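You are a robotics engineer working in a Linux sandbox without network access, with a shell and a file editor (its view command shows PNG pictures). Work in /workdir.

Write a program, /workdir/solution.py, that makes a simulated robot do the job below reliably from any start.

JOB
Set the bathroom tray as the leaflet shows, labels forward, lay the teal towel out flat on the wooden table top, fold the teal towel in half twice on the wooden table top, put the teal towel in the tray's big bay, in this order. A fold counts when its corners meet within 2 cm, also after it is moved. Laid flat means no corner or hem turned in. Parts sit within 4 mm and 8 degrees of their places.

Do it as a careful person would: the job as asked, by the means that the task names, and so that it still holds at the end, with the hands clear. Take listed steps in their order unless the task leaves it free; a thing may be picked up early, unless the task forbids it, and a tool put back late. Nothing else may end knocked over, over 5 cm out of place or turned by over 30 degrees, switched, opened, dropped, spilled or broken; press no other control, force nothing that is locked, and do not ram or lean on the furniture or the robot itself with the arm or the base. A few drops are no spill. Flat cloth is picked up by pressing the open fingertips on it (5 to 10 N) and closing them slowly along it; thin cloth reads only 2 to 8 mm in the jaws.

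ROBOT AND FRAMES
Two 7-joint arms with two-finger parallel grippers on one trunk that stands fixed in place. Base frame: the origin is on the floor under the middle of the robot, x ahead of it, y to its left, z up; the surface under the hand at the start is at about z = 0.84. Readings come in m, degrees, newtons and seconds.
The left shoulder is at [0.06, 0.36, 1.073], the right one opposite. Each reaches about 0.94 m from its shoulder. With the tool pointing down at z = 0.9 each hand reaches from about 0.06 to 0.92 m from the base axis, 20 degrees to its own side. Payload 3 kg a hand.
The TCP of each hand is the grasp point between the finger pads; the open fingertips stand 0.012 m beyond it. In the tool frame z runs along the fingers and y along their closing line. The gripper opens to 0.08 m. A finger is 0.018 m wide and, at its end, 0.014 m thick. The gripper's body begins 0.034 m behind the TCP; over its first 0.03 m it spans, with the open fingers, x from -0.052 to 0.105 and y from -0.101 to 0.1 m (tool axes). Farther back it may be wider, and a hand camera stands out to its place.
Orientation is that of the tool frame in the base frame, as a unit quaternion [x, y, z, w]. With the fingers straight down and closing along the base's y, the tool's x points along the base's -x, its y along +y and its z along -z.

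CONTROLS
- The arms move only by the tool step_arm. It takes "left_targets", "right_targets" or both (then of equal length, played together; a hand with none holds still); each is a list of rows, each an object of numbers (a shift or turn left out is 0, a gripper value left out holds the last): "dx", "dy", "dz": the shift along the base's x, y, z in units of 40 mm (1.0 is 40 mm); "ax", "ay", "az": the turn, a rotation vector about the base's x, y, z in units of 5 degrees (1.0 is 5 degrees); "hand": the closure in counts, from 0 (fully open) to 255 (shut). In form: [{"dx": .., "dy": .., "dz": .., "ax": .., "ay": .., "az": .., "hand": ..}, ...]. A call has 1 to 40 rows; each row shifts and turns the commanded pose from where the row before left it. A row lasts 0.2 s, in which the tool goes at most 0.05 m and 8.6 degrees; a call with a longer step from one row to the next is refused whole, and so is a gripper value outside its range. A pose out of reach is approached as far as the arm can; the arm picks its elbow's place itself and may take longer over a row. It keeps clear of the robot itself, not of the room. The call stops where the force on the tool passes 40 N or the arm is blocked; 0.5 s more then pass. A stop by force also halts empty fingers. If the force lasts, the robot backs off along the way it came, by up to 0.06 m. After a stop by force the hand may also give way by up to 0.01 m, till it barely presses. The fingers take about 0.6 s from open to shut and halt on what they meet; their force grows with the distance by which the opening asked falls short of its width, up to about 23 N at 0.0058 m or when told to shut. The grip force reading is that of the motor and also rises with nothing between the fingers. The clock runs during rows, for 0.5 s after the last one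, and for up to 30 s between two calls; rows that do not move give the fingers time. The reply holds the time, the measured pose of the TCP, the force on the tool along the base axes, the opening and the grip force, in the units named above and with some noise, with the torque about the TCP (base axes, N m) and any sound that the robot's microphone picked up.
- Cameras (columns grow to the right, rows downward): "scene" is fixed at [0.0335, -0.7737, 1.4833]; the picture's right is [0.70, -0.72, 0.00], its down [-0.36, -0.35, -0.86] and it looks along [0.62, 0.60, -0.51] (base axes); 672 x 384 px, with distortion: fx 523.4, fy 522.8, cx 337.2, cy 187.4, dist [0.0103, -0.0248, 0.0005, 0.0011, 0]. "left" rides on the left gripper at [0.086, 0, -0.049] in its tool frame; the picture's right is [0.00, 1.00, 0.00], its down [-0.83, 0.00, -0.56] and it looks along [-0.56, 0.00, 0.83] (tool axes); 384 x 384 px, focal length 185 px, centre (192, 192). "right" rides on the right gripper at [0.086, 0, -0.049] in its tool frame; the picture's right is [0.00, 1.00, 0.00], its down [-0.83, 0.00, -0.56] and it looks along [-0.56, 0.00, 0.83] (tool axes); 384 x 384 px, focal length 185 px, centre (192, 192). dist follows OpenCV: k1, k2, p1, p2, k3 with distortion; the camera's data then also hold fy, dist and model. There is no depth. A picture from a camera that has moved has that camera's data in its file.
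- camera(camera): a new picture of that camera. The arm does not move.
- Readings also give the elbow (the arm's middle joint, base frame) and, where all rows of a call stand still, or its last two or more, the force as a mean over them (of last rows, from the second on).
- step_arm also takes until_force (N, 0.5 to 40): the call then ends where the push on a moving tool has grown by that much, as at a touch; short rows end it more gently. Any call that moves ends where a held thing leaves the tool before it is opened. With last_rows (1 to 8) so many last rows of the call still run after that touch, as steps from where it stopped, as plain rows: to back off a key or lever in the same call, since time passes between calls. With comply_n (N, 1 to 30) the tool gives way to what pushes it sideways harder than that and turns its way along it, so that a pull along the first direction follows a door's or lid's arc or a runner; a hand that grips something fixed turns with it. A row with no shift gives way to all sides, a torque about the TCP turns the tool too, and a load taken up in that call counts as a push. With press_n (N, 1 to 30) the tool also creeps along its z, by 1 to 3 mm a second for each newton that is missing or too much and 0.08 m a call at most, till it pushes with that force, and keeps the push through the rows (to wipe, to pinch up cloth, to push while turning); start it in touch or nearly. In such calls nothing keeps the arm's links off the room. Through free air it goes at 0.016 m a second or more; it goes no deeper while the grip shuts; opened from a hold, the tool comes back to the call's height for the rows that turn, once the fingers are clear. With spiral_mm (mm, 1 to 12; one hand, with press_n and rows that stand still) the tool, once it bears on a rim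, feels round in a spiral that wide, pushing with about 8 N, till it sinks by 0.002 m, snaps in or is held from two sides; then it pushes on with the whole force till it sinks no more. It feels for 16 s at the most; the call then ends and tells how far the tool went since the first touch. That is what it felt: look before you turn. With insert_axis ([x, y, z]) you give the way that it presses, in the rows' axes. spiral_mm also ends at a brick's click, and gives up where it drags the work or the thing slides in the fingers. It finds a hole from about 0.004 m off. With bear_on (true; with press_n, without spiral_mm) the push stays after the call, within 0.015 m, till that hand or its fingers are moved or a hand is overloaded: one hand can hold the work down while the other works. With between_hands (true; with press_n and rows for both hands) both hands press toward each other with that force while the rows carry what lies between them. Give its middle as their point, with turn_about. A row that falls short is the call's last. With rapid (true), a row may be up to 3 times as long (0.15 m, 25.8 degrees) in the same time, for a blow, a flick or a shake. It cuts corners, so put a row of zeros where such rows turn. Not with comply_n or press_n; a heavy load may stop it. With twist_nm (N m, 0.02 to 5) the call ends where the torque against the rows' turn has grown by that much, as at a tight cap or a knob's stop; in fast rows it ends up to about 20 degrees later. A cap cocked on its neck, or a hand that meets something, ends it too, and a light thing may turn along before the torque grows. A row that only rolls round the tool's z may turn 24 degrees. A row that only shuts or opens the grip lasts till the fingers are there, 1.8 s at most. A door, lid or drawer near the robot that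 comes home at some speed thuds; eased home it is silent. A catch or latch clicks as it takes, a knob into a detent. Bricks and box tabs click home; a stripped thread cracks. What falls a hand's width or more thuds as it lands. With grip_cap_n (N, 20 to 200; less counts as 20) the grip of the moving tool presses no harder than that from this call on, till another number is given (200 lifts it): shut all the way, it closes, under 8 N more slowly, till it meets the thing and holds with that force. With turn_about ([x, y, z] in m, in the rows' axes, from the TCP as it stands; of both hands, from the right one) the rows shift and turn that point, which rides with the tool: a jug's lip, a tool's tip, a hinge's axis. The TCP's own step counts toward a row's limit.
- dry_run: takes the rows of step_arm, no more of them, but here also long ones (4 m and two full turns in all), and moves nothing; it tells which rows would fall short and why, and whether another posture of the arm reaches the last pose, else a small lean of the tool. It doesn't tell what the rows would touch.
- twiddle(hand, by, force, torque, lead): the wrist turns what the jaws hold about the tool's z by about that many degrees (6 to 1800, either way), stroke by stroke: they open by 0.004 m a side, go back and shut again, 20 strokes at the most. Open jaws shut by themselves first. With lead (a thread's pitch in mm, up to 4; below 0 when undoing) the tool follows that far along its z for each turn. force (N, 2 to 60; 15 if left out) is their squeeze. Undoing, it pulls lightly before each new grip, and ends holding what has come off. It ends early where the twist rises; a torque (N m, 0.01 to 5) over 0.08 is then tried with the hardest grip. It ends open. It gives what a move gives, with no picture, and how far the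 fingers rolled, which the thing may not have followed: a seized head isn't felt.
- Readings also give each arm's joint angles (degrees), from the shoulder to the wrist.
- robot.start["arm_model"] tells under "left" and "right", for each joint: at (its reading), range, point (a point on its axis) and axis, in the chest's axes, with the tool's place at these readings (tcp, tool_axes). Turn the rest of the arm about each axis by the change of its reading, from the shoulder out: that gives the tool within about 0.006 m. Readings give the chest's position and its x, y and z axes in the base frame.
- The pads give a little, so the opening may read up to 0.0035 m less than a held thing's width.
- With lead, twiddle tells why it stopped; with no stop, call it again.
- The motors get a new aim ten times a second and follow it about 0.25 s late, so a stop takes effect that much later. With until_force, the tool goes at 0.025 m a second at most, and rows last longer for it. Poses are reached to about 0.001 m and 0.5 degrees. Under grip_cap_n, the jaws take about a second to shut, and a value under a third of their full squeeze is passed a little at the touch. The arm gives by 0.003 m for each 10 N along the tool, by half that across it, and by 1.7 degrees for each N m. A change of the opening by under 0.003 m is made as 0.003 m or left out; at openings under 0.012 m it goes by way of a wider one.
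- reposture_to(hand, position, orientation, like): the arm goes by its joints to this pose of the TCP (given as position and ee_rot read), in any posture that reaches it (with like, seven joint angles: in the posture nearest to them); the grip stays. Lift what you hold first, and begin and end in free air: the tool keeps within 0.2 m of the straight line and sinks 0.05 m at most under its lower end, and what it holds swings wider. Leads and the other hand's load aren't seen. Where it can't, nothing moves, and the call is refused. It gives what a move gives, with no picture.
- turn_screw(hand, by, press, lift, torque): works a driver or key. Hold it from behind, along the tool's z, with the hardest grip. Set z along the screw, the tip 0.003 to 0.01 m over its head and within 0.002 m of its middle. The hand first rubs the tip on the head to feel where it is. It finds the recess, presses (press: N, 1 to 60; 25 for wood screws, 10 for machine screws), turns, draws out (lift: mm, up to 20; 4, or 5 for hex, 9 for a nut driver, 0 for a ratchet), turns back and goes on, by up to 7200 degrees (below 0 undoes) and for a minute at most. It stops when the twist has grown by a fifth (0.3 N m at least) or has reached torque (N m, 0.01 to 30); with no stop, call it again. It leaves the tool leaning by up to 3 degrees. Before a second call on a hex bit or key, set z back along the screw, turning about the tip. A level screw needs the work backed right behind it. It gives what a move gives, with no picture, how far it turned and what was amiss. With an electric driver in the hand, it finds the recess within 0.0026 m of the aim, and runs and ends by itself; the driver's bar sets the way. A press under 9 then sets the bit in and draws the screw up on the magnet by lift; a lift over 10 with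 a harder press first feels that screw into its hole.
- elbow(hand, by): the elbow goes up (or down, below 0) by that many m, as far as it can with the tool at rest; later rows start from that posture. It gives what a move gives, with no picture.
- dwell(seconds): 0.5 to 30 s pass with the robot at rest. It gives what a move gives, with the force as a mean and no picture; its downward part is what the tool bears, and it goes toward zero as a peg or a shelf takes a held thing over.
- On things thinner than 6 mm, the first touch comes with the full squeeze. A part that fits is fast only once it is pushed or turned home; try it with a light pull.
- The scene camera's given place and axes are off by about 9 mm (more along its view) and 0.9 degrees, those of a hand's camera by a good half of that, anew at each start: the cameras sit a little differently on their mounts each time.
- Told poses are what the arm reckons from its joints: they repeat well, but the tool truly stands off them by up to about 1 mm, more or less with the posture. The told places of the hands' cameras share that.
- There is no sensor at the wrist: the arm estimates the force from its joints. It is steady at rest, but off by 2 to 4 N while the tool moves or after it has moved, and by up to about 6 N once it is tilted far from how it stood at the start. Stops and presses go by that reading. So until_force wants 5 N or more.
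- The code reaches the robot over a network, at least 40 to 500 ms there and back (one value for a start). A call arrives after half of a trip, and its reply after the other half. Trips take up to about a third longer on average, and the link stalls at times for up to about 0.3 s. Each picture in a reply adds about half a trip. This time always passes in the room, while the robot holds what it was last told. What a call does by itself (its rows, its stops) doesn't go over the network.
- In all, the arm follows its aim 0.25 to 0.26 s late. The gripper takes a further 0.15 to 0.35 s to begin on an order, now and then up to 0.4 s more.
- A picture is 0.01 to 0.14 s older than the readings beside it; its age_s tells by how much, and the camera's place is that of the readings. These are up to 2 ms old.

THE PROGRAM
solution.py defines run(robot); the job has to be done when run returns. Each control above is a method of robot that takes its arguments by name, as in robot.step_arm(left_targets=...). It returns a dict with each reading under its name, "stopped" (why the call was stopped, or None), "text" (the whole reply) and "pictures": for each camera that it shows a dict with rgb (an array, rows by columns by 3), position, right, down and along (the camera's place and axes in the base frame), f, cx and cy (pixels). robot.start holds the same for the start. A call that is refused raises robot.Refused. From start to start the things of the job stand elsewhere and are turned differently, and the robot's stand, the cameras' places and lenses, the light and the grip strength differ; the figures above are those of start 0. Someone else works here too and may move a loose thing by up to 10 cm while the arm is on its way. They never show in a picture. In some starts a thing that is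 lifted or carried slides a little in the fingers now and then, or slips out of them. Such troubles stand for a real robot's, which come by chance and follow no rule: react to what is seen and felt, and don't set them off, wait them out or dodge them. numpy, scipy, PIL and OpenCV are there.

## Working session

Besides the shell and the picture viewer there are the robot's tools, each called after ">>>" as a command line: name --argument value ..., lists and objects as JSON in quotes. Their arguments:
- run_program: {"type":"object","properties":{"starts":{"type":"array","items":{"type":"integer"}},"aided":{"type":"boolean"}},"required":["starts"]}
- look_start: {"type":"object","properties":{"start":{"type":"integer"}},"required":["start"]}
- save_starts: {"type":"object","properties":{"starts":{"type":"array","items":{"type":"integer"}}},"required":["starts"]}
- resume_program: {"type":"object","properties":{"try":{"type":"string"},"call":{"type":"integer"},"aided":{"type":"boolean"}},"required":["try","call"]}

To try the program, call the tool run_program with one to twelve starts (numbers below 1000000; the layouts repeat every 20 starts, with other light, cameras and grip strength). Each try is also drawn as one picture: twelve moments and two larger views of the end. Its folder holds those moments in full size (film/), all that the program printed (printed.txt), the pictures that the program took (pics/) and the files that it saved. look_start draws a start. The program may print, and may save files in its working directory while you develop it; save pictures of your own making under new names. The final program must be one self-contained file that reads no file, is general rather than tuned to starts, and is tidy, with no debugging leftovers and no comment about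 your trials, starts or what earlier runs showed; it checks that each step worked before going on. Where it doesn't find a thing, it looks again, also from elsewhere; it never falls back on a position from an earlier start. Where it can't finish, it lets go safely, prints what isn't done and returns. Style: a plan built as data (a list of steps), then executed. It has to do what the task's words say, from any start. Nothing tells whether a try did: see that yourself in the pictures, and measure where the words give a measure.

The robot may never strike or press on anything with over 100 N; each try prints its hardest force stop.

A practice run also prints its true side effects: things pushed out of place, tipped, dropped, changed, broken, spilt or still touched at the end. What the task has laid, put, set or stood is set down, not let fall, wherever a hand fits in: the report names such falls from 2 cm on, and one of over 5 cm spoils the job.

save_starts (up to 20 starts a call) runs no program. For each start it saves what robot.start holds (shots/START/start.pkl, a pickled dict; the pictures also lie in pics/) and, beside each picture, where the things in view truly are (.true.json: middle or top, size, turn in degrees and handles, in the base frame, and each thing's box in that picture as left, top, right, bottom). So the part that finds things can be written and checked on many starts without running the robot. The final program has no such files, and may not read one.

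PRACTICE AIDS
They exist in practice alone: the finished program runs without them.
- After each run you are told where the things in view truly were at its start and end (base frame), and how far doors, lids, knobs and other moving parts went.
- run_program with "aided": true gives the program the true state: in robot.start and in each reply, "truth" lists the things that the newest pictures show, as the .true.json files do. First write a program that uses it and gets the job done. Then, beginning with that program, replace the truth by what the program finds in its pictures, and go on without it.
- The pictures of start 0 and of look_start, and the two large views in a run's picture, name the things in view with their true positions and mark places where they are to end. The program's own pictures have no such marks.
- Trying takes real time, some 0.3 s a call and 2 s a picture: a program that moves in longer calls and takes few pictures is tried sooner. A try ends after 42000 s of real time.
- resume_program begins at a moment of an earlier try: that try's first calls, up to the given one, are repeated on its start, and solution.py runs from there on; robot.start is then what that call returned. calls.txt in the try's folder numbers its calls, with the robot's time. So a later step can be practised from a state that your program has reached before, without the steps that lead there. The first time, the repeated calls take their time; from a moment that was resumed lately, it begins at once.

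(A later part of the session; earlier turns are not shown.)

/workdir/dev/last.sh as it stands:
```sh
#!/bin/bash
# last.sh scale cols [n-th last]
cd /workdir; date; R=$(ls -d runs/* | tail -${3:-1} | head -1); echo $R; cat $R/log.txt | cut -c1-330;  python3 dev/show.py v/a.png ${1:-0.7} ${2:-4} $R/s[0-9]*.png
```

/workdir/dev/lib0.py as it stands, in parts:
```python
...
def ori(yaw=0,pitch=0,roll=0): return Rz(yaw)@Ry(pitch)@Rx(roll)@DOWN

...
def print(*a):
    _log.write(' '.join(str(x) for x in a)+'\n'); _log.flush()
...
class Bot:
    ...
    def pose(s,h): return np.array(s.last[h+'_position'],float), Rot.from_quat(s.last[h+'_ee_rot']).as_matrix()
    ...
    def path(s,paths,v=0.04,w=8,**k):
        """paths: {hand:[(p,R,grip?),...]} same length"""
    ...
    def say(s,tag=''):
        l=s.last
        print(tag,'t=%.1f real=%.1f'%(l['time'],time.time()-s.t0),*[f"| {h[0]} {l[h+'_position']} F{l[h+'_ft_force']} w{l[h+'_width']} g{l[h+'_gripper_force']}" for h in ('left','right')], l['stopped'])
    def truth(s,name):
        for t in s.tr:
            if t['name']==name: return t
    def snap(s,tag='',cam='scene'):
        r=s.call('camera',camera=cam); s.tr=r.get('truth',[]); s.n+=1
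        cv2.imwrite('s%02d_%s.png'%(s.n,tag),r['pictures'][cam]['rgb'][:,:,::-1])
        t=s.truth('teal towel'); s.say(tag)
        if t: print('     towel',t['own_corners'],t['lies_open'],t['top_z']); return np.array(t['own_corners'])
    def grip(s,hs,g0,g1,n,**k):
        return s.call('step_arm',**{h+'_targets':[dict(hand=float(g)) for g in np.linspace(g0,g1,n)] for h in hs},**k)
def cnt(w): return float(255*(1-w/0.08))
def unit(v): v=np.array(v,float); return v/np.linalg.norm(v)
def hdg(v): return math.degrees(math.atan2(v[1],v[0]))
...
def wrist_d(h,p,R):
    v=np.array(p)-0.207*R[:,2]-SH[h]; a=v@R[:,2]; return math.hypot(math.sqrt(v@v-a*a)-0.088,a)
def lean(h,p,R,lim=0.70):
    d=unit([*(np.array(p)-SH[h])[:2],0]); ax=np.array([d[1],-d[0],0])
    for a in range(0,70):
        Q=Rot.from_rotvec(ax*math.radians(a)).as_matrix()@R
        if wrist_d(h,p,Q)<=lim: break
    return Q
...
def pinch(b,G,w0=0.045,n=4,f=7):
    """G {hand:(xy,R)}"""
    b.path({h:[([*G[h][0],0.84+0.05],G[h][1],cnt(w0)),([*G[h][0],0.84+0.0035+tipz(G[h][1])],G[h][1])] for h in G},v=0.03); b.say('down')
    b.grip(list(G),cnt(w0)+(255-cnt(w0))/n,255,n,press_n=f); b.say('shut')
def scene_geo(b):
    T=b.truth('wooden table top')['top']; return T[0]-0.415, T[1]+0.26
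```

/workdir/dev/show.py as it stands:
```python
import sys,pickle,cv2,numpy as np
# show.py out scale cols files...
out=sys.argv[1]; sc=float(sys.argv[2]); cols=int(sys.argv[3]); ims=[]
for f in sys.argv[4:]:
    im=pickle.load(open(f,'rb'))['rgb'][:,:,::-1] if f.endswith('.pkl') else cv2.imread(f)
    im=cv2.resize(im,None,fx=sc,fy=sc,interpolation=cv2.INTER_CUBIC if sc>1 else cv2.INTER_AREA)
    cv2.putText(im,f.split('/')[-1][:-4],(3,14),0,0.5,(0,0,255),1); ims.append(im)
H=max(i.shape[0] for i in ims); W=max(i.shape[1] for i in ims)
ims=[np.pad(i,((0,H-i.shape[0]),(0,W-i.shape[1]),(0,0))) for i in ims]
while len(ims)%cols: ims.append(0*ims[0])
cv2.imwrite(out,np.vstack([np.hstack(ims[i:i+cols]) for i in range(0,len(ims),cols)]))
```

```bash
cd /workdir; dev/last.sh 0.6 4 2; cp v/a.png v/b.png; dev/last.sh 0.6 4 1; python3 -c "
import cv2,numpy as np
cv2.imwrite('v/a.png',np.vstack([cv2.imread('v/b.png'),cv2.imread('v/a.png')]))"
```

```text
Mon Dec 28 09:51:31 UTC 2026
runs/008_start0
start t=0.0 real=1.7 | l [0.5848, 0.1154, 1.1341] F[0.0, 0.0, 0.0] w0.08 g0.1 | r [0.5284, -0.3258, 1.1881] F[0.0, 0.0, 0.0] w0.08 g0.1 None
     towel [[0.641, -0.198, 0.843], [0.567, -0.272, 0.843], [0.389, -0.252, 0.843], [0.569, -0.449, 0.843]] 0.35 0.909
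down t=6.3 real=21.2 | l [0.4143, -0.2632, 0.858] F[-0.1, -1.1, -1.3] w0.045 g0.1 | r [0.561, -0.4225, 0.8578] F[0.6, 2.2, 1.9] w0.0451 g0.6 None
shut t=10.6 real=55.3 | l [0.4155, -0.2658, 0.8566] F[-1.2, -1.9, 7.5] w0.0046 g23.3 | r [0.5611, -0.4213, 0.8574] F[0.3, 2.6, 8.4] w0.0044 g23.2 None
pinch t=10.6 real=57.8 | l [0.4155, -0.2658, 0.8566] F[-1.2, -1.9, 7.5] w0.0046 g23.3 | r [0.5611, -0.4213, 0.8574] F[0.3, 2.6, 8.4] w0.0044 g23.2 None
     towel [[0.641, -0.198, 0.843], [0.567, -0.272, 0.843], [0.398, -0.249, 0.852], [0.571, -0.443, 0.846]] 0.33 0.906
hang t=14.7 real=101.5 | l [0.7296, -0.0899, 1.2556] F[-1.2, -2.6, -0.6] w0.0044 g23.3 | r [0.7881, -0.3277, 1.2575] F[-0.2, -0.3, -0.1] w0.0042 g23.3 None
     towel [[0.797, -0.354, 0.862], [0.735, -0.081, 0.87], [0.725, -0.067, 1.245], [0.79, -0.351, 1.246]] 0.1 1.26
laid t=19.8 real=173.5 | l [0.4102, -0.2595, 0.8653] F[0.7, -3.0, 0.2] w0.0043 g22.9 | r [0.4697, -0.4974, 0.8655] F[-1.1, 3.1, -0.1] w0.0042 g23.0 None
     towel [[0.762, -0.397, 0.844], [0.745, -0.106, 0.843], [0.402, -0.236, 0.86], [0.468, -0.522, 0.855]] 0.87 0.868
open t=21.7 real=196.5 | l [0.4105, -0.2588, 0.8637] F[-0.4, -0.2, -0.9] w0.0497 g0.0 | r [0.4703, -0.4981, 0.8656] F[0.1, 0.5, -0.5] w0.0502 g0.0 None
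     towel [[0.762, -0.397, 0.844], [0.745, -0.106, 0.843], [0.387, -0.241, 0.843], [0.452, -0.529, 0.843]] 0.93 0.862
clear t=24.8 real=217.5 | l [0.5299, 0.0099, 1.1507] F[0.1, -2.3, -0.2] w0.0497 g0.1 | r [0.5996, -0.3189, 1.2] F[0.2, -2.8, -0.9] w0.0502 g0.0 None
     towel [[0.762, -0.397, 0.844], [0.745, -0.106, 0.843], [0.371, -0.251, 0.848], [0.452, -0.529, 0.843]] 0.94 0.862
r t=24.8 real=219.3 | l [0.5299, 0.0099, 1.1507] F[0.1, -2.3, -0.2] w0.0497 g0.1 | r [0.5996, -0.3189, 1.2] F[0.2, -2.8, -0.9] w0.0502 g0.0 None
     towel [[0.762, -0.397, 0.844], [0.745, -0.106, 0.843], [0.371, -0.251, 0.848], [0.452, -0.529, 0.843]] 0.94 0.862
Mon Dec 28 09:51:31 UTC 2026
runs/008_start16
start t=0.0 real=2.4 | l [0.4665, 0.4639, 1.1413] F[0.0, 0.0, 0.0] w0.0799 g0.1 | r [0.4536, -0.4685, 1.0914] F[0.0, 0.0, 0.0] w0.0799 g0.1 None
     towel [[0.541, -0.348, 0.843], [0.467, -0.422, 0.843], [0.289, -0.402, 0.843], [0.469, -0.599, 0.843]] 0.35 0.909
down t=7.5 real=26.6 | l [0.3162, -0.4118, 0.8581] F[-0.7, -0.5, 1.8] w0.0451 g0.2 | r [0.4603, -0.5721, 0.8583] F[-1.2, 0.9, 2.5] w0.0451 g0.1 None
shut t=15.5 real=90.3 | l [0.317, -0.4132, 0.857] F[-1.1, -0.4, 6.2] w0.0046 g35.2 | r [0.4608, -0.571, 0.8572] F[1.4, 1.7, 6.6] w0.0041 g35.3 None
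pinch t=15.5 real=95.1 | l [0.317, -0.4132, 0.857] F[-1.1, -0.4, 6.2] w0.0046 g35.2 | r [0.4608, -0.571, 0.8572] F[1.4, 1.7, 6.6] w0.0041 g35.3 None
     towel [[0.541, -0.348, 0.843], [0.467, -0.422, 0.843], [0.299, -0.398, 0.853], [0.471, -0.593, 0.844]] 0.34 0.907
hang t=20.9 real=168.5 | l [0.6298, -0.2406, 1.2566] F[-0.9, -1.8, -0.6] w0.0043 g34.5 | r [0.6877, -0.4788, 1.2568] F[-0.2, -1.4, 0.8] w0.0041 g35.1 None
     towel [[0.706, -0.506, 0.863], [0.644, -0.221, 0.869], [0.623, -0.22, 1.243], [0.686, -0.505, 1.246]] 0.1 1.259
laid t=26.6 real=245.6 | l [0.3094, -0.4105, 0.8657] F[1.3, -4.9, 1.3] w0.0043 g34.8 | r [0.3685, -0.6482, 0.8654] F[-0.7, 4.1, 2.3] w0.0041 g35.0 None
     towel [[0.696, -0.511, 0.843], [0.611, -0.235, 0.844], [0.3, -0.387, 0.861], [0.367, -0.674, 0.854]] 0.87 0.871
open t=30.0 real=275.5 | l [0.3109, -0.4096, 0.8651] F[-0.9, -0.5, 1.5] w0.0505 g0.1 | r [0.3707, -0.6469, 0.8658] F[-0.5, -0.4, 0.7] w0.0494 g0.0 None
     towel [[0.696, -0.511, 0.843], [0.611, -0.235, 0.844], [0.274, -0.396, 0.849], [0.346, -0.675, 0.843]] 0.92 0.866
clear t=34.2 real=294.2 | l [0.4298, -0.1403, 1.15] F[-1.0, -0.9, 1.8] w0.0505 g0.0 | r [0.5001, -0.4713, 1.2005] F[0.3, -2.2, 0.2] w0.0494 g0.1 None
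     towel [[0.696, -0.511, 0.843], [0.611, -0.235, 0.844], [0.274, -0.396, 0.849], [0.346, -0.675, 0.843]] 0.92 0.866
r t=34.2 real=297.7 | l [0.4298, -0.1403, 1.15] F[-1.0, -0.9, 1.8] w0.0505 g0.0 | r [0.5001, -0.4713, 1.2005] F[0.3, -2.2, 0.2] w0.0494 g0.1 None
     towel [[0.696, -0.511, 0.843], [0.611, -0.235, 0.844], [0.274, -0.396, 0.849], [0.346, -0.675, 0.843]] 0.92 0.866
```

View /workdir/v/a.png

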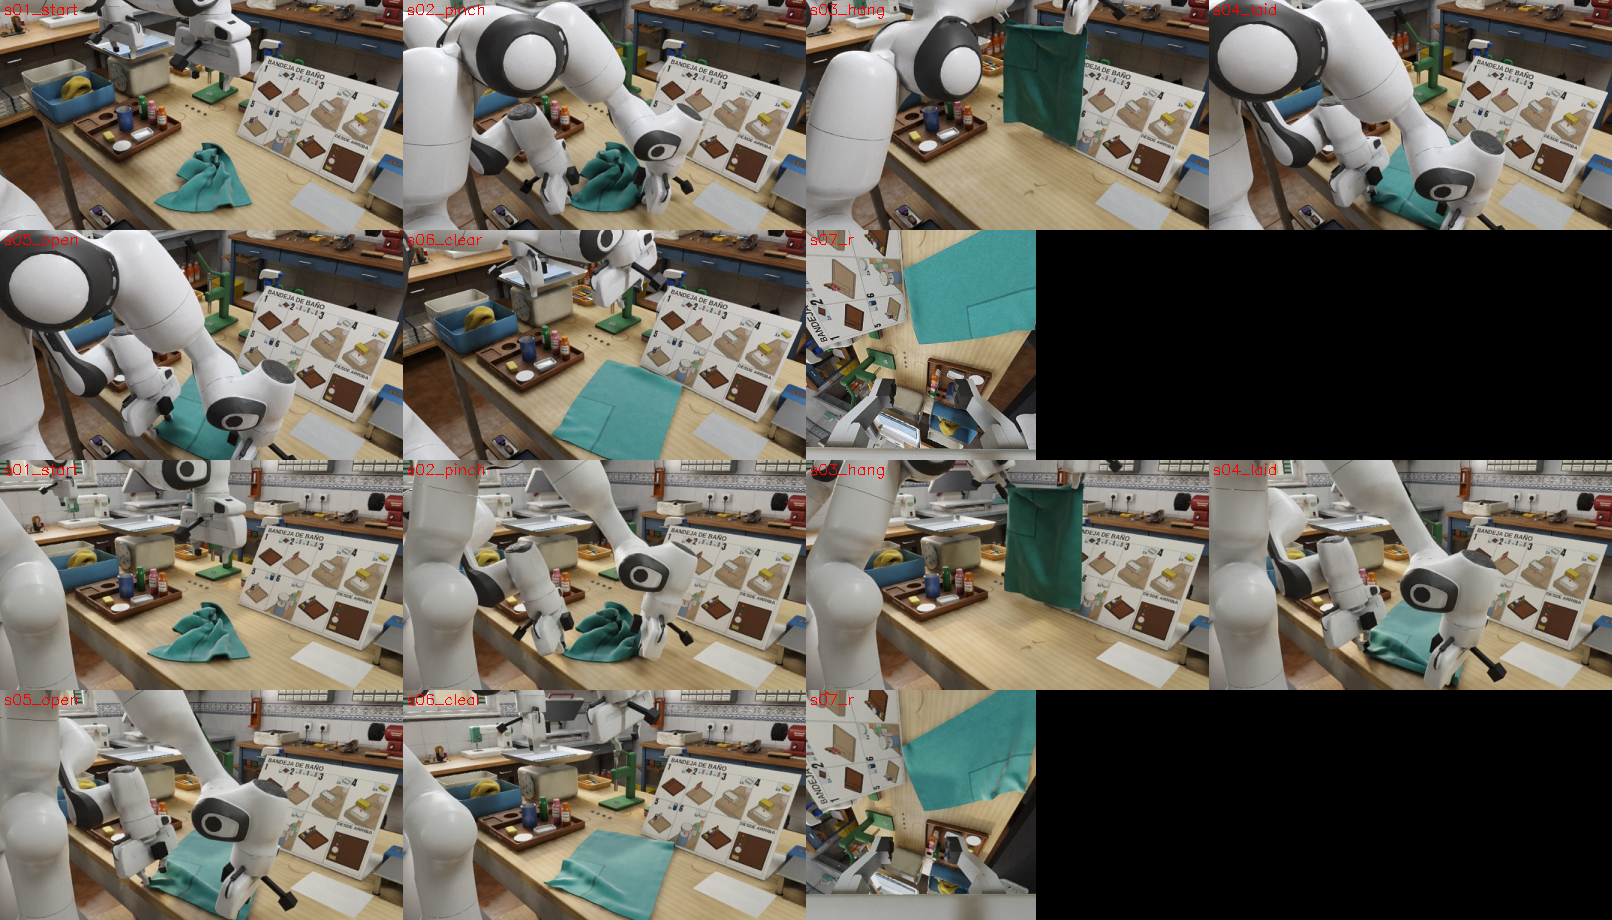

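```bash
cd /workdir
python3 - <<'EOF'
s=open('dev/lib0.py').read()
s=s.replace("""        t=s.truth('teal towel'); s.say(tag)
        if t: print('     towel',t['own_corners'],t['lies_open'],t['top_z']); return""","""        t=s.truth('teal towel')
        if t: print(tag,'t%.0f/%.0f'%(r['time'],time.time()-s.t0),'w',r['left_width'],r['right_width'],' '.join('(%d %d %d)'%tuple(round(1000*x) for x in c) for c in t['own_corners']),t['lies_open'],t['top_z']); return""")
s=s.replace("; b.say('down')","").replace("; b.say('shut')","")
s+='''
def fit_pitch(h,xy,yaw,base=0,lim=0.703):
    best=None
    for a in sorted(range(-20,31),key=lambda a:abs(a-base)):
        if wrist_d(h,[*xy,0.856],ori(yaw,a))<=lim: return ori(yaw,a)
    print('no pitch',h,xy,yaw); return ori(yaw,base)
def turn(b,T,z=1.1):
    """T {hand:(xy,yaw0,yaw1)} unwrapped yaw sweep at height"""
    n=max(1,max(math.ceil(abs(t[2]-t[1])/60) for t in T.values()))
    P={}
    for h,t in T.items():
        p0=b.pose(h)[0]; P[h]=[]
        for i in range(1,n+1):
            p=p0+(np.array([*t[0],z])-p0)*i/n
            P[h].append((p,lean(h,p,ori(t[1]+(t[2]-t[1])*i/n))))
    b.path(P,v=0.1,w=20,rapid=True)
'''
open('dev/lib0.py','w').write(s)
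EOF
cat > dev/e7.py <<'EOF'
import os
def corner_pinch(c,e,n,style):
    """c corner, e along held edge inward, n into cloth. returns tcp xy, closing dir"""
    if style==0: return c+e*0.02+n*0.008,n
    if style==1: return c+unit(e+n)*0.018,unit(e+n)
    if style==2: return c+unit(e+n)*0.025,unit(e-n)
    if style==3: return c+n*0.02+e*0.008,e
def near(yaw,ref): return ref+(yaw-ref+90)%180-90
def clear(b,xf,yt,yl,yr,tag):
    pl=b.pose('left')[0]; pr=b.pose('right')[0]
    b.path({'left':[(pl+[0,0,0.1],None)],'right':[(pr+[0,0,0.1],None)]},v=0.04)
    turn(b,{'left':([xf+0.1,yt+0.12],yl,-45),'right':([xf+0.2,yt-0.24],yr,0)},1.15)
    b.go('right',None,ori(0,34),v=0.1,w=20,rapid=True)
    C=b.snap(tag,'right')[:,:2]; b.go('right',None,ori(0,0),v=0.1,w=20,rapid=True); return C
def run(robot):
    b=Bot(robot); V=int(os.getcwd().split('start')[-1])//20
    C=b.snap('start'); A,B=C[2,:2],C[3,:2]; xf,yt=scene_geo(b)
    e=unit(A-B); n=np.array([-e[1],e[0]]); 
    if n@(C[0,:2]-A)<0: n=-n
    pa=A-e*0.025+n*0.012; pb=B+e*0.025+n*0.012
    RL=ori(hdg(-e),-18); RR=ori(hdg(e),-18)
    turn(b,{'left':(pa,0,hdg(-e)),'right':(pb+[0.03,-0.03],0,hdg(e))},1.08)
    pinch(b,{'left':(pa,RL),'right':(pb,RR)},n=3)
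    end=np.array([xf+0.06,yt-0.24]); st=np.array([xf+0.27,yt-0.08]); off=0.245*unit([0.4,-1])
    yl=hdg(off); 
    def P(p,z,off,yl,yr,t=-15):
        pl=[*p,z]; pr=[*(p+off),z]
        return (pl,lean('left',pl,ori(yl,t))),(pr,lean('right',pr,ori(yr,t)))
    def go(W,**k): b.path({'left':[w[0] for w in W],'right':[w[1] for w in W]},**k)
    a=(off,yl,yl+180)
    d=unit(end-st)
    go([(([*(pa+n*0.03),1.0],RL),([*(pb+n*0.03),1.0],RR)),P(st*0.7+0.3*end,1.25,*a),P(st,1.25,*a),P(st+d*0.1,1.12,*a),P(end-d*0.1,0.97,*a),P(end,0.875,*a)],v=0.04)
    b.grip(['left','right'],cnt(0.05),cnt(0.05),1)
    C=clear(b,xf,yt,yl,yl+180,'stage1')
    # stage 2
    e=unit(C[2]-C[1]); n=np.array([-e[1],e[0]])
    if n@(C[0]-C[1])<0: n=-n
    sty=[0,1,1,0][V%4]
    pl,cl=corner_pinch(C[1],e,n,1); pr,cr=corner_pinch(C[2],-e,n,sty)
    yl=near(hdg(cl)+90,-210); yr=near(hdg(cr)+90,30)
    turn(b,{'left':(pl,-45,yl),'right':(pr,0,yr)},1.05)
    pinch(b,{'left':(pl,fit_pitch('left',pl,yl)),'right':(pr,fit_pitch('right',pr,yr))},n=3); b.snap('p2')
    rot=(-90-hdg(e)+180)%360-180
    sep=0.40-(pl-C[1])@e+(pr-C[2])@e-0.008; off=np.array([0,-sep]); print('rot',rot,'sep',sep,yl,yr)
    st=np.array([xf+0.33,yt-0.055]); end=np.array([xf+0.04,yt-0.055])
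    yl2=max(yl+rot,-245) if rot<0 else yl+rot; yr2=yr+rot
    a=(off,yl2,yr2,0)
    go([P(pl,1.0,pr-pl,yl,yr,0),P(pl*0.6+st*0.4,1.16,pr-pl,yl,yr,0),P(st,1.17,*a)],v=0.045); b.snap('hang')
    go([P(st+(end-st)*t,1.15+(0.865-1.15)*t,*a) for t in np.linspace(0,1,4)],v=0.035); b.snap('laid')
    b.grip(['left','right'],cnt(0.05),cnt(0.05),1)
    C=clear(b,xf,yt,yl2,yr2,'flat')
    # fold 1 near -> far
    sty=V%4
    e=unit(C[2]-C[1]); n=unit(C[0]-C[1]+C[3]-C[2])
    pl,cl=corner_pinch(C[1],e,n,sty); pr,cr=corner_pinch(C[2],-e,n,sty)
    yl=near(hdg(cl)+90,-60); yr=near(hdg(cr)+90,30)
    turn(b,{'left':(pl,-45,yl),'right':(pr,0,yr)},1.0)
    pinch(b,{'left':(pl,fit_pitch('left',pl,yl)),'right':(pr,fit_pitch('right',pr,yr))},n=3); b.snap('p3')
    ql=C[0]+e*((pl-C[1])@e)-n*((pl-C[1])@n); qr=C[3]+e*((pr-C[2])@e)-n*((pr-C[2])@n)
    W=[]
    for t,h in [(0.1,0.05),(0.3,0.10),(0.5,0.12),(0.7,0.10),(0.9,0.05),(1,0.018)]:
        u=pl+(ql-pl)*t; w=pr+(qr-pr)*t; W.append(P(u,0.855+h,w-u,yl,yr,0))
    go(W,v=0.03); b.snap('f1'); print('tcp',pl,ql,pr,qr); b.snap('l','left'); b.snap('r','right')
    b.grip(['left','right'],cnt(0.05),cnt(0.05),1)
    C=clear(b,xf,yt,yl,yr,'fold1')
    print('ERR',C[1]-C[0],C[2]-C[3])
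EOF
cat dev/lib0.py dev/e7.py > solution.py
cat > dev/multi.sh <<'EOF'
#!/bin/bash
# multi.sh runprefix scale pattern...
cd /workdir; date; P=$1; SC=$2; shift; shift; F=""; N=0
for R in $(ls -dv runs/${P}_*); do echo "## $R"; [ -z "$Q" ] && cat $R/log.txt | cut -c1-260; N=0; for p in "$@"; do f=$(ls $R/s*_$p.png 2>/dev/null | head -1); F="$F ${f:-/workdir/v/none.png}"; N=$((N+1)); done; done
python3 dev/show.py v/a.png $SC ${COLS:-$N} $F
EOF
chmod +x dev/multi.sh; python3 -c "
import cv2,numpy as np; cv2.imwrite('v/none.png',np.zeros((20,20,3),np.uint8))"
```

```text
(no output)
```

>>> run_program --starts '[0,20,56,76]' --aided true

```text
start 0: the program crashed; ended at 0 s after 1 calls; force stops 0; side effects: none; picture: runs/009_start0/film.png
truly, at the start (base frame, m): shampoo refill middle [0.64, 0.005, 0.894], turned -60.0 degrees; shower gel refill middle [0.64, 0.12, 0.894], turned -125.0 degrees; body lotion refill middle [0.64, 0.062, 0.894], turned -70.0 degrees; tooth mug middle [0.55, 0.11, 0.887], turned -90.0 degrees; china soap dish middle [0.555, 0.018, 0.856], turned -10.0 degrees; lemon soap middle [0.467, 0.095, 0.856], turned -102.0 degrees; mug cover middle [0.465, 0.01, 0.854], turned -90.0 degrees; teal towel middle [0.561, -0.287, 0.86], its own corners [[0.641, -0.198, 0.843], [0.567, -0.272, 0.843], [0.389, -0.252, 0.843], [0.569, -0.449, 0.843]], 35% lying open; wooden table top top [0.795, -0.3, 0.84], turned -90.0 degrees; tray's big bay top [0.555, 0.064, 0.846], turned -90.0 degrees; wooden bathroom tray middle [0.555, 0.11, 0.855], turned -90.0 degrees; stud press lever middle [0.906, 0.06, 1.162], turned to -0.0 degrees (shut 0.0, open 38.0); face towel middle [0.82, 0.38, 1.039], its own corners [[0.952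, 0.314, 1.037], [0.951, 0.319, 1.042], [0.69, 0.32, 1.043], [0.691, 0.316, 1.037]], 52% lying open; laundry scale pan middle [0.82, 0.38, 1.035], slid to 0.0003 (shut 0.0, open 0.03); press stud middle [0.83, 0.075, 0.842], turned 90.0 degrees; yellow t-shirt middle [0.518, 0.407, 0.89], its own corners (two of the hem, then the upper outer ends) [[0.51, 0.487, 0.858], [0.521, 0.416, 0.857], [0.42, 0.358, 0.857], [0.594, 0.462, 0.857]], the middle of its top edge [0.494, 0.32, 0.864], 20% lying open
truly, at the end (base frame, m): shampoo refill middle [0.64, 0.005, 0.894], turned -60.0 degrees; shower gel refill middle [0.64, 0.12, 0.894], turned -125.0 degrees; body lotion refill middle [0.64, 0.062, 0.894], turned -70.0 degrees; tooth mug middle [0.55, 0.11, 0.887], turned -90.0 degrees; china soap dish middle [0.555, 0.018, 0.856], turned -10.0 degrees; lemon soap middle [0.467, 0.095, 0.856], turned -102.0 degrees; mug cover middle [0.465, 0.01, 0.854], turned -90.0 degrees; teal towel middle [0.561, -0.287, 0.86], its own corners [[0.641, -0.198, 0.843], [0.567, -0.272, 0.843], [0.389, -0.252, 0.843], [0.569, -0.449, 0.843]], 35% lying open; wooden table top top [0.795, -0.3, 0.84], turned -90.0 degrees; tray's big bay top [0.555, 0.064, 0.846], turned -90.0 degrees; wooden bathroom tray middle [0.555, 0.11, 0.855], turned -90.0 degrees; stud press lever middle [0.906, 0.06, 1.162], turned to -0.0 degrees (shut 0.0, open 38.0); face towel middle [0.82, 0.38, 1.039], its own corners [[0.952, 0.314, 1.037], [0.951, 0.319, 1.042], [0.69, 0.32, 1.043], [0.691, 0.316, 1.037]], 52% lying open; laundry scale pan middle [0.82, 0.38, 1.035], slid to 0.0003 (shut 0.0, open 0.03); press stud middle [0.83, 0.075, 0.842], turned 90.0 degrees; yellow t-shirt middle [0.518, 0.407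, 0.89], its own corners (two of the hem, then the upper outer ends) [[0.51, 0.487, 0.858], [0.521, 0.416, 0.857], [0.42, 0.358, 0.857], [0.594, 0.462, 0.857]], the middle of its top edge [0.494, 0.32, 0.864], 20% lying open
truly, parts that move: stud press lever turns from 0 (shut) to 38 (open) degrees: -0 at the start, -0 to -0 on the way, -0 at the end; laundry scale pan slides from 0 (shut) to 30 (open) mm: 0.3 at the start, 0.3 to 0.3 on the way, 0.3 at the end
Traceback (most recent call last):
  File "solution.py", line 121, in run
    C=b.snap('start'); A,B=C[2,:2],C[3,:2]; xf,yt=scene_geo(b)
  File "solution.py", line 67, in snap
    if t: print(tag,'t%.0f/%.0f'%(r['time'],time.time()-s.t0),'w',r['left_width'],r['right_width'],' '.join('(%d %d %d)'%tuple(round(1000*x) for x in c) for c in t['own_corners']),t['lies_open'],t['top_z']); return np.array(t['own_corners'])
                                  ~^^^^^^^^
KeyError: 'time'

start 20: the program crashed; ended at 0 s after 1 calls; force stops 0; side effects: none; picture: runs/009_start20/film.png
truly, at the start (base frame, m): shampoo refill middle [0.64, 0.005, 0.894], turned -60.0 degrees; shower gel refill middle [0.64, 0.12, 0.894], turned -125.0 degrees; body lotion refill middle [0.64, 0.062, 0.894], turned -70.0 degrees; tooth mug middle [0.55, 0.11, 0.887], turned -90.0 degrees; china soap dish middle [0.555, 0.018, 0.856], turned -10.0 degrees; lemon soap middle [0.467, 0.095, 0.856], turned -102.0 degrees; mug cover middle [0.465, 0.01, 0.854], turned -90.0 degrees; teal towel middle [0.561, -0.287, 0.86], its own corners [[0.641, -0.198, 0.843], [0.567, -0.272, 0.843], [0.389, -0.252, 0.843], [0.569, -0.449, 0.843]], 35% lying open; wooden table top top [0.795, -0.3, 0.84], turned -90.0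 degrees; tray's big bay top [0.555, 0.064, 0.846], turned -90.0 degrees; wooden bathroom tray middle [0.555, 0.11, 0.855], turned -90.0 degrees; stud press lever middle [0.906, 0.06, 1.162], turned to -0.0 degrees (shut 0.0, open 38.0); film sleeve middle [0.7, -0.6, 0.84], its own corners [[0.76, -0.68, 0.84], [0.76, -0.52, 0.84], [0.64, -0.52, 0.84], [0.64, -0.68, 0.84]], 100% lying open; bathroom tray leaflet middle [0.895, -0.425, 0.973], turned -90.0 degrees; face towel middle [0.82, 0.38, 1.039], its own corners [[0.952, 0.314, 1.037], [0.951, 0.319, 1.042], [0.69, 0.32, 1.043], [0.691, 0.316, 1.037]], 52% lying open; laundry scale pan middle [0.82, 0.38, 1.035], slid to 0.0003 (shut 0.0, open 0.03)
truly, at the end (base frame, m): shampoo refill middle [0.64, 0.005, 0.894], turned -60.0 degrees; shower gel refill middle [0.64, 0.12, 0.894], turned -125.0 degrees; body lotion refill middle [0.64, 0.062, 0.894], turned -70.0 degrees; tooth mug middle [0.55, 0.11, 0.887], turned -90.0 degrees; china soap dish middle [0.555, 0.018, 0.856], turned -10.0 degrees; lemon soap middle [0.467, 0.095, 0.856], turned -102.0 degrees; mug cover middle [0.465, 0.01, 0.854], turned -90.0 degrees; teal towel middle [0.561, -0.287, 0.86], its own corners [[0.641, -0.198, 0.843], [0.567, -0.272, 0.843], [0.389, -0.252, 0.843], [0.569, -0.449, 0.843]], 35% lying open; wooden table top top [0.795, -0.3, 0.84], turned -90.0 degrees; tray's big bay top [0.555, 0.064, 0.846], turned -90.0 degrees; wooden bathroom tray middle [0.555, 0.11, 0.855], turned -90.0 degrees; stud press lever middle [0.906, 0.06, 1.162], turned to -0.0 degrees (shut 0.0, open 38.0); film sleeve middle [0.7, -0.6, 0.84], its own corners [[0.76, -0.68, 0.84], [0.76, -0.52, 0.84], [0.64, -0.52, 0.84], [0.64, -0.68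, 0.84]], 100% lying open; bathroom tray leaflet middle [0.895, -0.425, 0.973], turned -90.0 degrees; face towel middle [0.82, 0.38, 1.039], its own corners [[0.952, 0.314, 1.037], [0.951, 0.319, 1.042], [0.69, 0.32, 1.043], [0.691, 0.316, 1.037]], 52% lying open; laundry scale pan middle [0.82, 0.38, 1.035], slid to 0.0003 (shut 0.0, open 0.03)
truly, parts that move: stud press lever turns from 0 (shut) to 38 (open) degrees: -0 at the start, -0 to -0 on the way, -0 at the end; laundry scale pan slides from 0 (shut) to 30 (open) mm: 0.3 at the start, 0.3 to 0.3 on the way, 0.3 at the end
Traceback (most recent call last):
  File "solution.py", line 121, in run
    C=b.snap('start'); A,B=C[2,:2],C[3,:2]; xf,yt=scene_geo(b)
  File "solution.py", line 67, in snap
    if t: print(tag,'t%.0f/%.0f'%(r['time'],time.time()-s.t0),'w',r['left_width'],r['right_width'],' '.join('(%d %d %d)'%tuple(round(1000*x) for x in c) for c in t['own_corners']),t['lies_open'],t['top_z']); return np.array(t['own_corners'])
                                  ~^^^^^^^^
KeyError: 'time'

start 56: the program crashed; ended at 0 s after 1 calls; force stops 0; side effects: none; picture: runs/009_start56/film.png
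truly, at the start (base frame, m): shampoo refill middle [0.54, -0.145, 0.894], turned -60.0 degrees; shower gel refill middle [0.521, -0.028, 0.894], turned 88.0 degrees; body lotion refill middle [0.54, -0.088, 0.894], turned -70.0 degrees; tooth mug middle [0.45, -0.04, 0.887], turned -90.0 degrees; china soap dish middle [0.455, -0.132, 0.856], turned -10.0 degrees; lemon soap middle [0.367, -0.055, 0.856], turned -102.0 degrees; mug cover middle [0.365, -0.14, 0.854], turned -90.0 degrees; teal towel middle [0.461, -0.437, 0.86], its own corners [[0.541, -0.348, 0.843], [0.467, -0.422, 0.843], [0.289, -0.402, 0.843], [0.469, -0.599, 0.843]], 35% lying open; wooden table top top [0.695, -0.45, 0.84], turned -90.0 degrees; tray's big bay top [0.455, -0.086, 0.846], turned -90.0 degrees; wooden bathroom tray middle [0.455, -0.04, 0.855], turned -90.0 degrees; stud press lever middle [0.806, -0.09, 1.162], turned to -0.0 degrees (shut 0.0, open 38.0); face towel middle [0.72, 0.23, 1.039], its own corners [[0.852, 0.164, 1.037], [0.851, 0.169, 1.042], [0.59, 0.17, 1.043], [0.591, 0.166, 1.037]], 52% lying open; laundry scale pan middle [0.72, 0.23, 1.035], slid to 0.0003 (shut 0.0, open 0.03); press stud middle [0.73, -0.075, 0.842], turned 90.0 degrees; press stud middle [0.73, -0.11, 0.842], turned 90.0 degrees
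truly, at the end (base frame, m): shampoo refill middle [0.54, -0.145, 0.894], turned -60.0 degrees; shower gel refill middle [0.521, -0.028, 0.894], turned 88.0 degrees; body lotion refill middle [0.54, -0.088, 0.894], turned -70.0 degrees; tooth mug middle [0.45, -0.04, 0.887], turned -90.0 degrees; china soap dish middle [0.455, -0.132, 0.856], turned -10.0 degrees; lemon soap middle [0.367, -0.055, 0.856], turned -102.0 degrees; mug cover middle [0.365, -0.14, 0.854], turned -90.0 degrees; teal towel middle [0.461, -0.437, 0.86], its own corners [[0.541, -0.348, 0.843], [0.467, -0.422, 0.843], [0.289, -0.402, 0.843], [0.469, -0.599, 0.843]], 35% lying open; wooden table top top [0.695, -0.45, 0.84], turned -90.0 degrees; tray's big bay top [0.455, -0.086, 0.846], turned -90.0 degrees; wooden bathroom tray middle [0.455, -0.04, 0.855], turned -90.0 degrees; stud press lever middle [0.806, -0.09, 1.162], turned to -0.0 degrees (shut 0.0, open 38.0); face towel middle [0.72, 0.23, 1.039], its own corners [[0.852, 0.164, 1.037], [0.851, 0.169, 1.042], [0.59, 0.17, 1.043], [0.591, 0.166, 1.037]], 52% lying open; laundry scale pan middle [0.72, 0.23, 1.035], slid to 0.0003 (shut 0.0, open 0.03); press stud middle [0.73, -0.075, 0.842], turned 90.0 degrees; press stud middle [0.73, -0.11, 0.842], turned 90.0 degrees
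truly, parts that move: stud press lever turns from 0 (shut) to 38 (open) degrees: -0 at the start, -0 to -0 on the way, -0 at the end; laundry scale pan slides from 0 (shut) to 30 (open) mm: 0.3 at the start, 0.3 to 0.3 on the way, 0.3 at the end
Traceback (most recent call last):
  File "solution.py", line 121, in run
    C=b.snap('start'); A,B=C[2,:2],C[3,:2]; xf,yt=scene_geo(b)
  File "solution.py", line 67, in snap
    if t: print(tag,'t%.0f/%.0f'%(r['time'],time.time()-s.t0),'w',r['left_width'],r['right_width'],' '.join('(%d %d %d)'%tuple(round(1000*x) for x in c) for c in t['own_corners']),t['lies_open'],t['top_z']); return np.array(t['own_corners'])
                                  ~^^^^^^^^
KeyError: 'time'

start 76: the program crashed; ended at 0 s after 1 calls; force stops 0; side effects: none; picture: runs/009_start76/film.png
truly, at the start (base frame, m): shampoo refill middle [0.54, -0.145, 0.894], turned -60.0 degrees; shower gel refill middle [0.521, -0.028, 0.894], turned 88.0 degrees; body lotion refill middle [0.54, -0.088, 0.894], turned -70.0 degrees; tooth mug middle [0.45, -0.04, 0.887], turned -90.0 degrees; china soap dish middle [0.455, -0.132, 0.856], turned -10.0 degrees; lemon soap middle [0.367, -0.055, 0.856], turned -102.0 degrees; mug cover middle [0.365, -0.14, 0.854], turned -90.0 degrees; teal towel middle [0.461, -0.437, 0.86], its own corners [[0.541, -0.348, 0.843], [0.467, -0.422, 0.843], [0.289, -0.402, 0.843], [0.469, -0.599, 0.843]], 35% lying open; wooden table top top [0.695, -0.45, 0.84], turned -90.0 degrees; tray's big bay top [0.455, -0.086, 0.846], turned -90.0 degrees; wooden bathroom tray middle [0.455, -0.04, 0.855], turned -90.0 degrees; film sleeve middle [0.6, -0.75, 0.84], its own corners [[0.66, -0.83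, 0.84], [0.66, -0.67, 0.84], [0.54, -0.67, 0.84], [0.54, -0.83, 0.84]], 100% lying open; bathroom tray leaflet middle [0.795, -0.575, 0.973], turned -90.0 degrees; yellow t-shirt middle [0.418, 0.257, 0.89], its own corners (two of the hem, then the upper outer ends) [[0.41, 0.337, 0.858], [0.421, 0.265, 0.857], [0.32, 0.208, 0.857], [0.494, 0.312, 0.857]], the middle of its top edge [0.394, 0.169, 0.864], 20% lying open; small blue tub middle [0.409, 0.261, 0.894], turned -90.0 degrees
truly, at the end (base frame, m): shampoo refill middle [0.54, -0.145, 0.894], turned -60.0 degrees; shower gel refill middle [0.521, -0.028, 0.894], turned 88.0 degrees; body lotion refill middle [0.54, -0.088, 0.894], turned -70.0 degrees; tooth mug middle [0.45, -0.04, 0.887], turned -90.0 degrees; china soap dish middle [0.455, -0.132, 0.856], turned -10.0 degrees; lemon soap middle [0.367, -0.055, 0.856], turned -102.0 degrees; mug cover middle [0.365, -0.14, 0.854], turned -90.0 degrees; teal towel middle [0.461, -0.437, 0.86], its own corners [[0.541, -0.348, 0.843], [0.467, -0.422, 0.843], [0.289, -0.402, 0.843], [0.469, -0.599, 0.843]], 35% lying open; wooden table top top [0.695, -0.45, 0.84], turned -90.0 degrees; tray's big bay top [0.455, -0.086, 0.846], turned -90.0 degrees; wooden bathroom tray middle [0.455, -0.04, 0.855], turned -90.0 degrees; film sleeve middle [0.6, -0.75, 0.84], its own corners [[0.66, -0.83, 0.84], [0.66, -0.67, 0.84], [0.54, -0.67, 0.84], [0.54, -0.83, 0.84]], 100% lying open; bathroom tray leaflet middle [0.795, -0.575, 0.973], turned -90.0 degrees; yellow t-shirt middle [0.418, 0.257, 0.89], its own corners (two of the hem, then the upper outer ends) [[0.41, 0.337, 0.858], [0.421, 0.265, 0.857], [0.32, 0.208, 0.857], [0.494, 0.312, 0.857]], the middle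 of its top edge [0.394, 0.169, 0.864], 20% lying open; small blue tub middle [0.409, 0.261, 0.894], turned -90.0 degrees
Traceback (most recent call last):
  File "solution.py", line 121, in run
    C=b.snap('start'); A,B=C[2,:2],C[3,:2]; xf,yt=scene_geo(b)
  File "solution.py", line 67, in snap
    if t: print(tag,'t%.0f/%.0f'%(r['time'],time.time()-s.t0),'w',r['left_width'],r['right_width'],' '.join('(%d %d %d)'%tuple(round(1000*x) for x in c) for c in t['own_corners']),t['lies_open'],t['top_z']); return np.array(t['own_corners'])
                                  ~^^^^^^^^
KeyError: 'time'
```

```bash
cd /workdir; dev/multi.sh 009 0.8 stage1 flat l r fold1
```

```text
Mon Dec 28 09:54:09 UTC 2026
## runs/009_start0
## runs/009_start20
## runs/009_start56
## runs/009_start76
```

View /workdir/v/a.png

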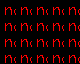

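```bash
cd /workdir && sed -i "s/(r\['time'\],time.time()-s.t0),'w',r\['left_width'\],r\['right_width'\]/(s.last['time'],time.time()-s.t0),'w',s.last['left_width'],s.last['right_width']/" dev/lib0.py && cat > dev/mock.py <<'EOF'
"""smoke test: python3 dev/mock.py START  (kinematics only, start pictures and truth)"""
import sys,os,pickle,json,runpy,numpy as np
from scipy.spatial.transform import Rotation as Rot
S=int(sys.argv[1]); L=S%20
class Mock:
    class Refused(Exception): pass
    def __init__(s):
        s.start=pickle.load(open(f'/workdir/shots/{L}/start.pkl','rb')); T={}
        for c in ['scene','right','left']:
            for t in json.load(open(f'/workdir/shots/{L}/pics/000_{c}.true.json'))['things']: T[t['name']]=t
        s.start['truth']=list(T.values()); s.d={k:v for k,v in s.start.items() if k!='pictures'}; s.d['text']=''
    def step_arm(s,**k):
        n=[len(k[h+'_targets']) for h in ('left','right') if h+'_targets' in k]; assert len(set(n))==1 and 1<=n[0]<=40
        for h in ('left','right'):
            for r in k.get(h+'_targets',[]):
                d=np.array([r.get(a,0) for a in ('dx','dy','dz')])*0.04; a=np.array([r.get(a,0) for a in ('ax','ay','az')])*5; m=3 if k.get('rapid') else 1
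                assert np.linalg.norm(d)<=0.05*m+1e-9 and np.linalg.norm(a)<=8.6*m,(d,a); assert 0<=r.get('hand',0)<=255
                s.d[h+'_position']=list(np.array(s.d[h+'_position'])+d); s.d[h+'_ee_rot']=list((Rot.from_rotvec(np.radians(a))*Rot.from_quat(s.d[h+'_ee_rot'])).as_quat())
                if 'hand' in r: s.d[h+'_width']=max(0.0045,0.08*(1-r['hand']/255))
        s.d['time']+=0.2*n[0]+0.5; return dict(s.d,pictures={})
    def camera(s,camera): return dict(pictures={camera:s.start['pictures'][camera]},truth=s.d['truth'],stopped=None,text='')
    def __getattr__(s,n): return lambda **k: dict(s.d,pictures={})
os.makedirs(f'/tmp/m_start{S}',exist_ok=True); os.chdir(f'/tmp/m_start{S}'); open('log.txt','w')
m=Mock(); runpy.run_path('/workdir/solution.py')['run'](m); print('mock ok, sim time %.0f'%m.d['time'])
EOF
cat dev/lib0.py dev/e7.py > solution.py; python3 dev/mock.py 0 && python3 dev/mock.py 76
```

```text
mock ok, sim time 48
mock ok, sim time 49
```

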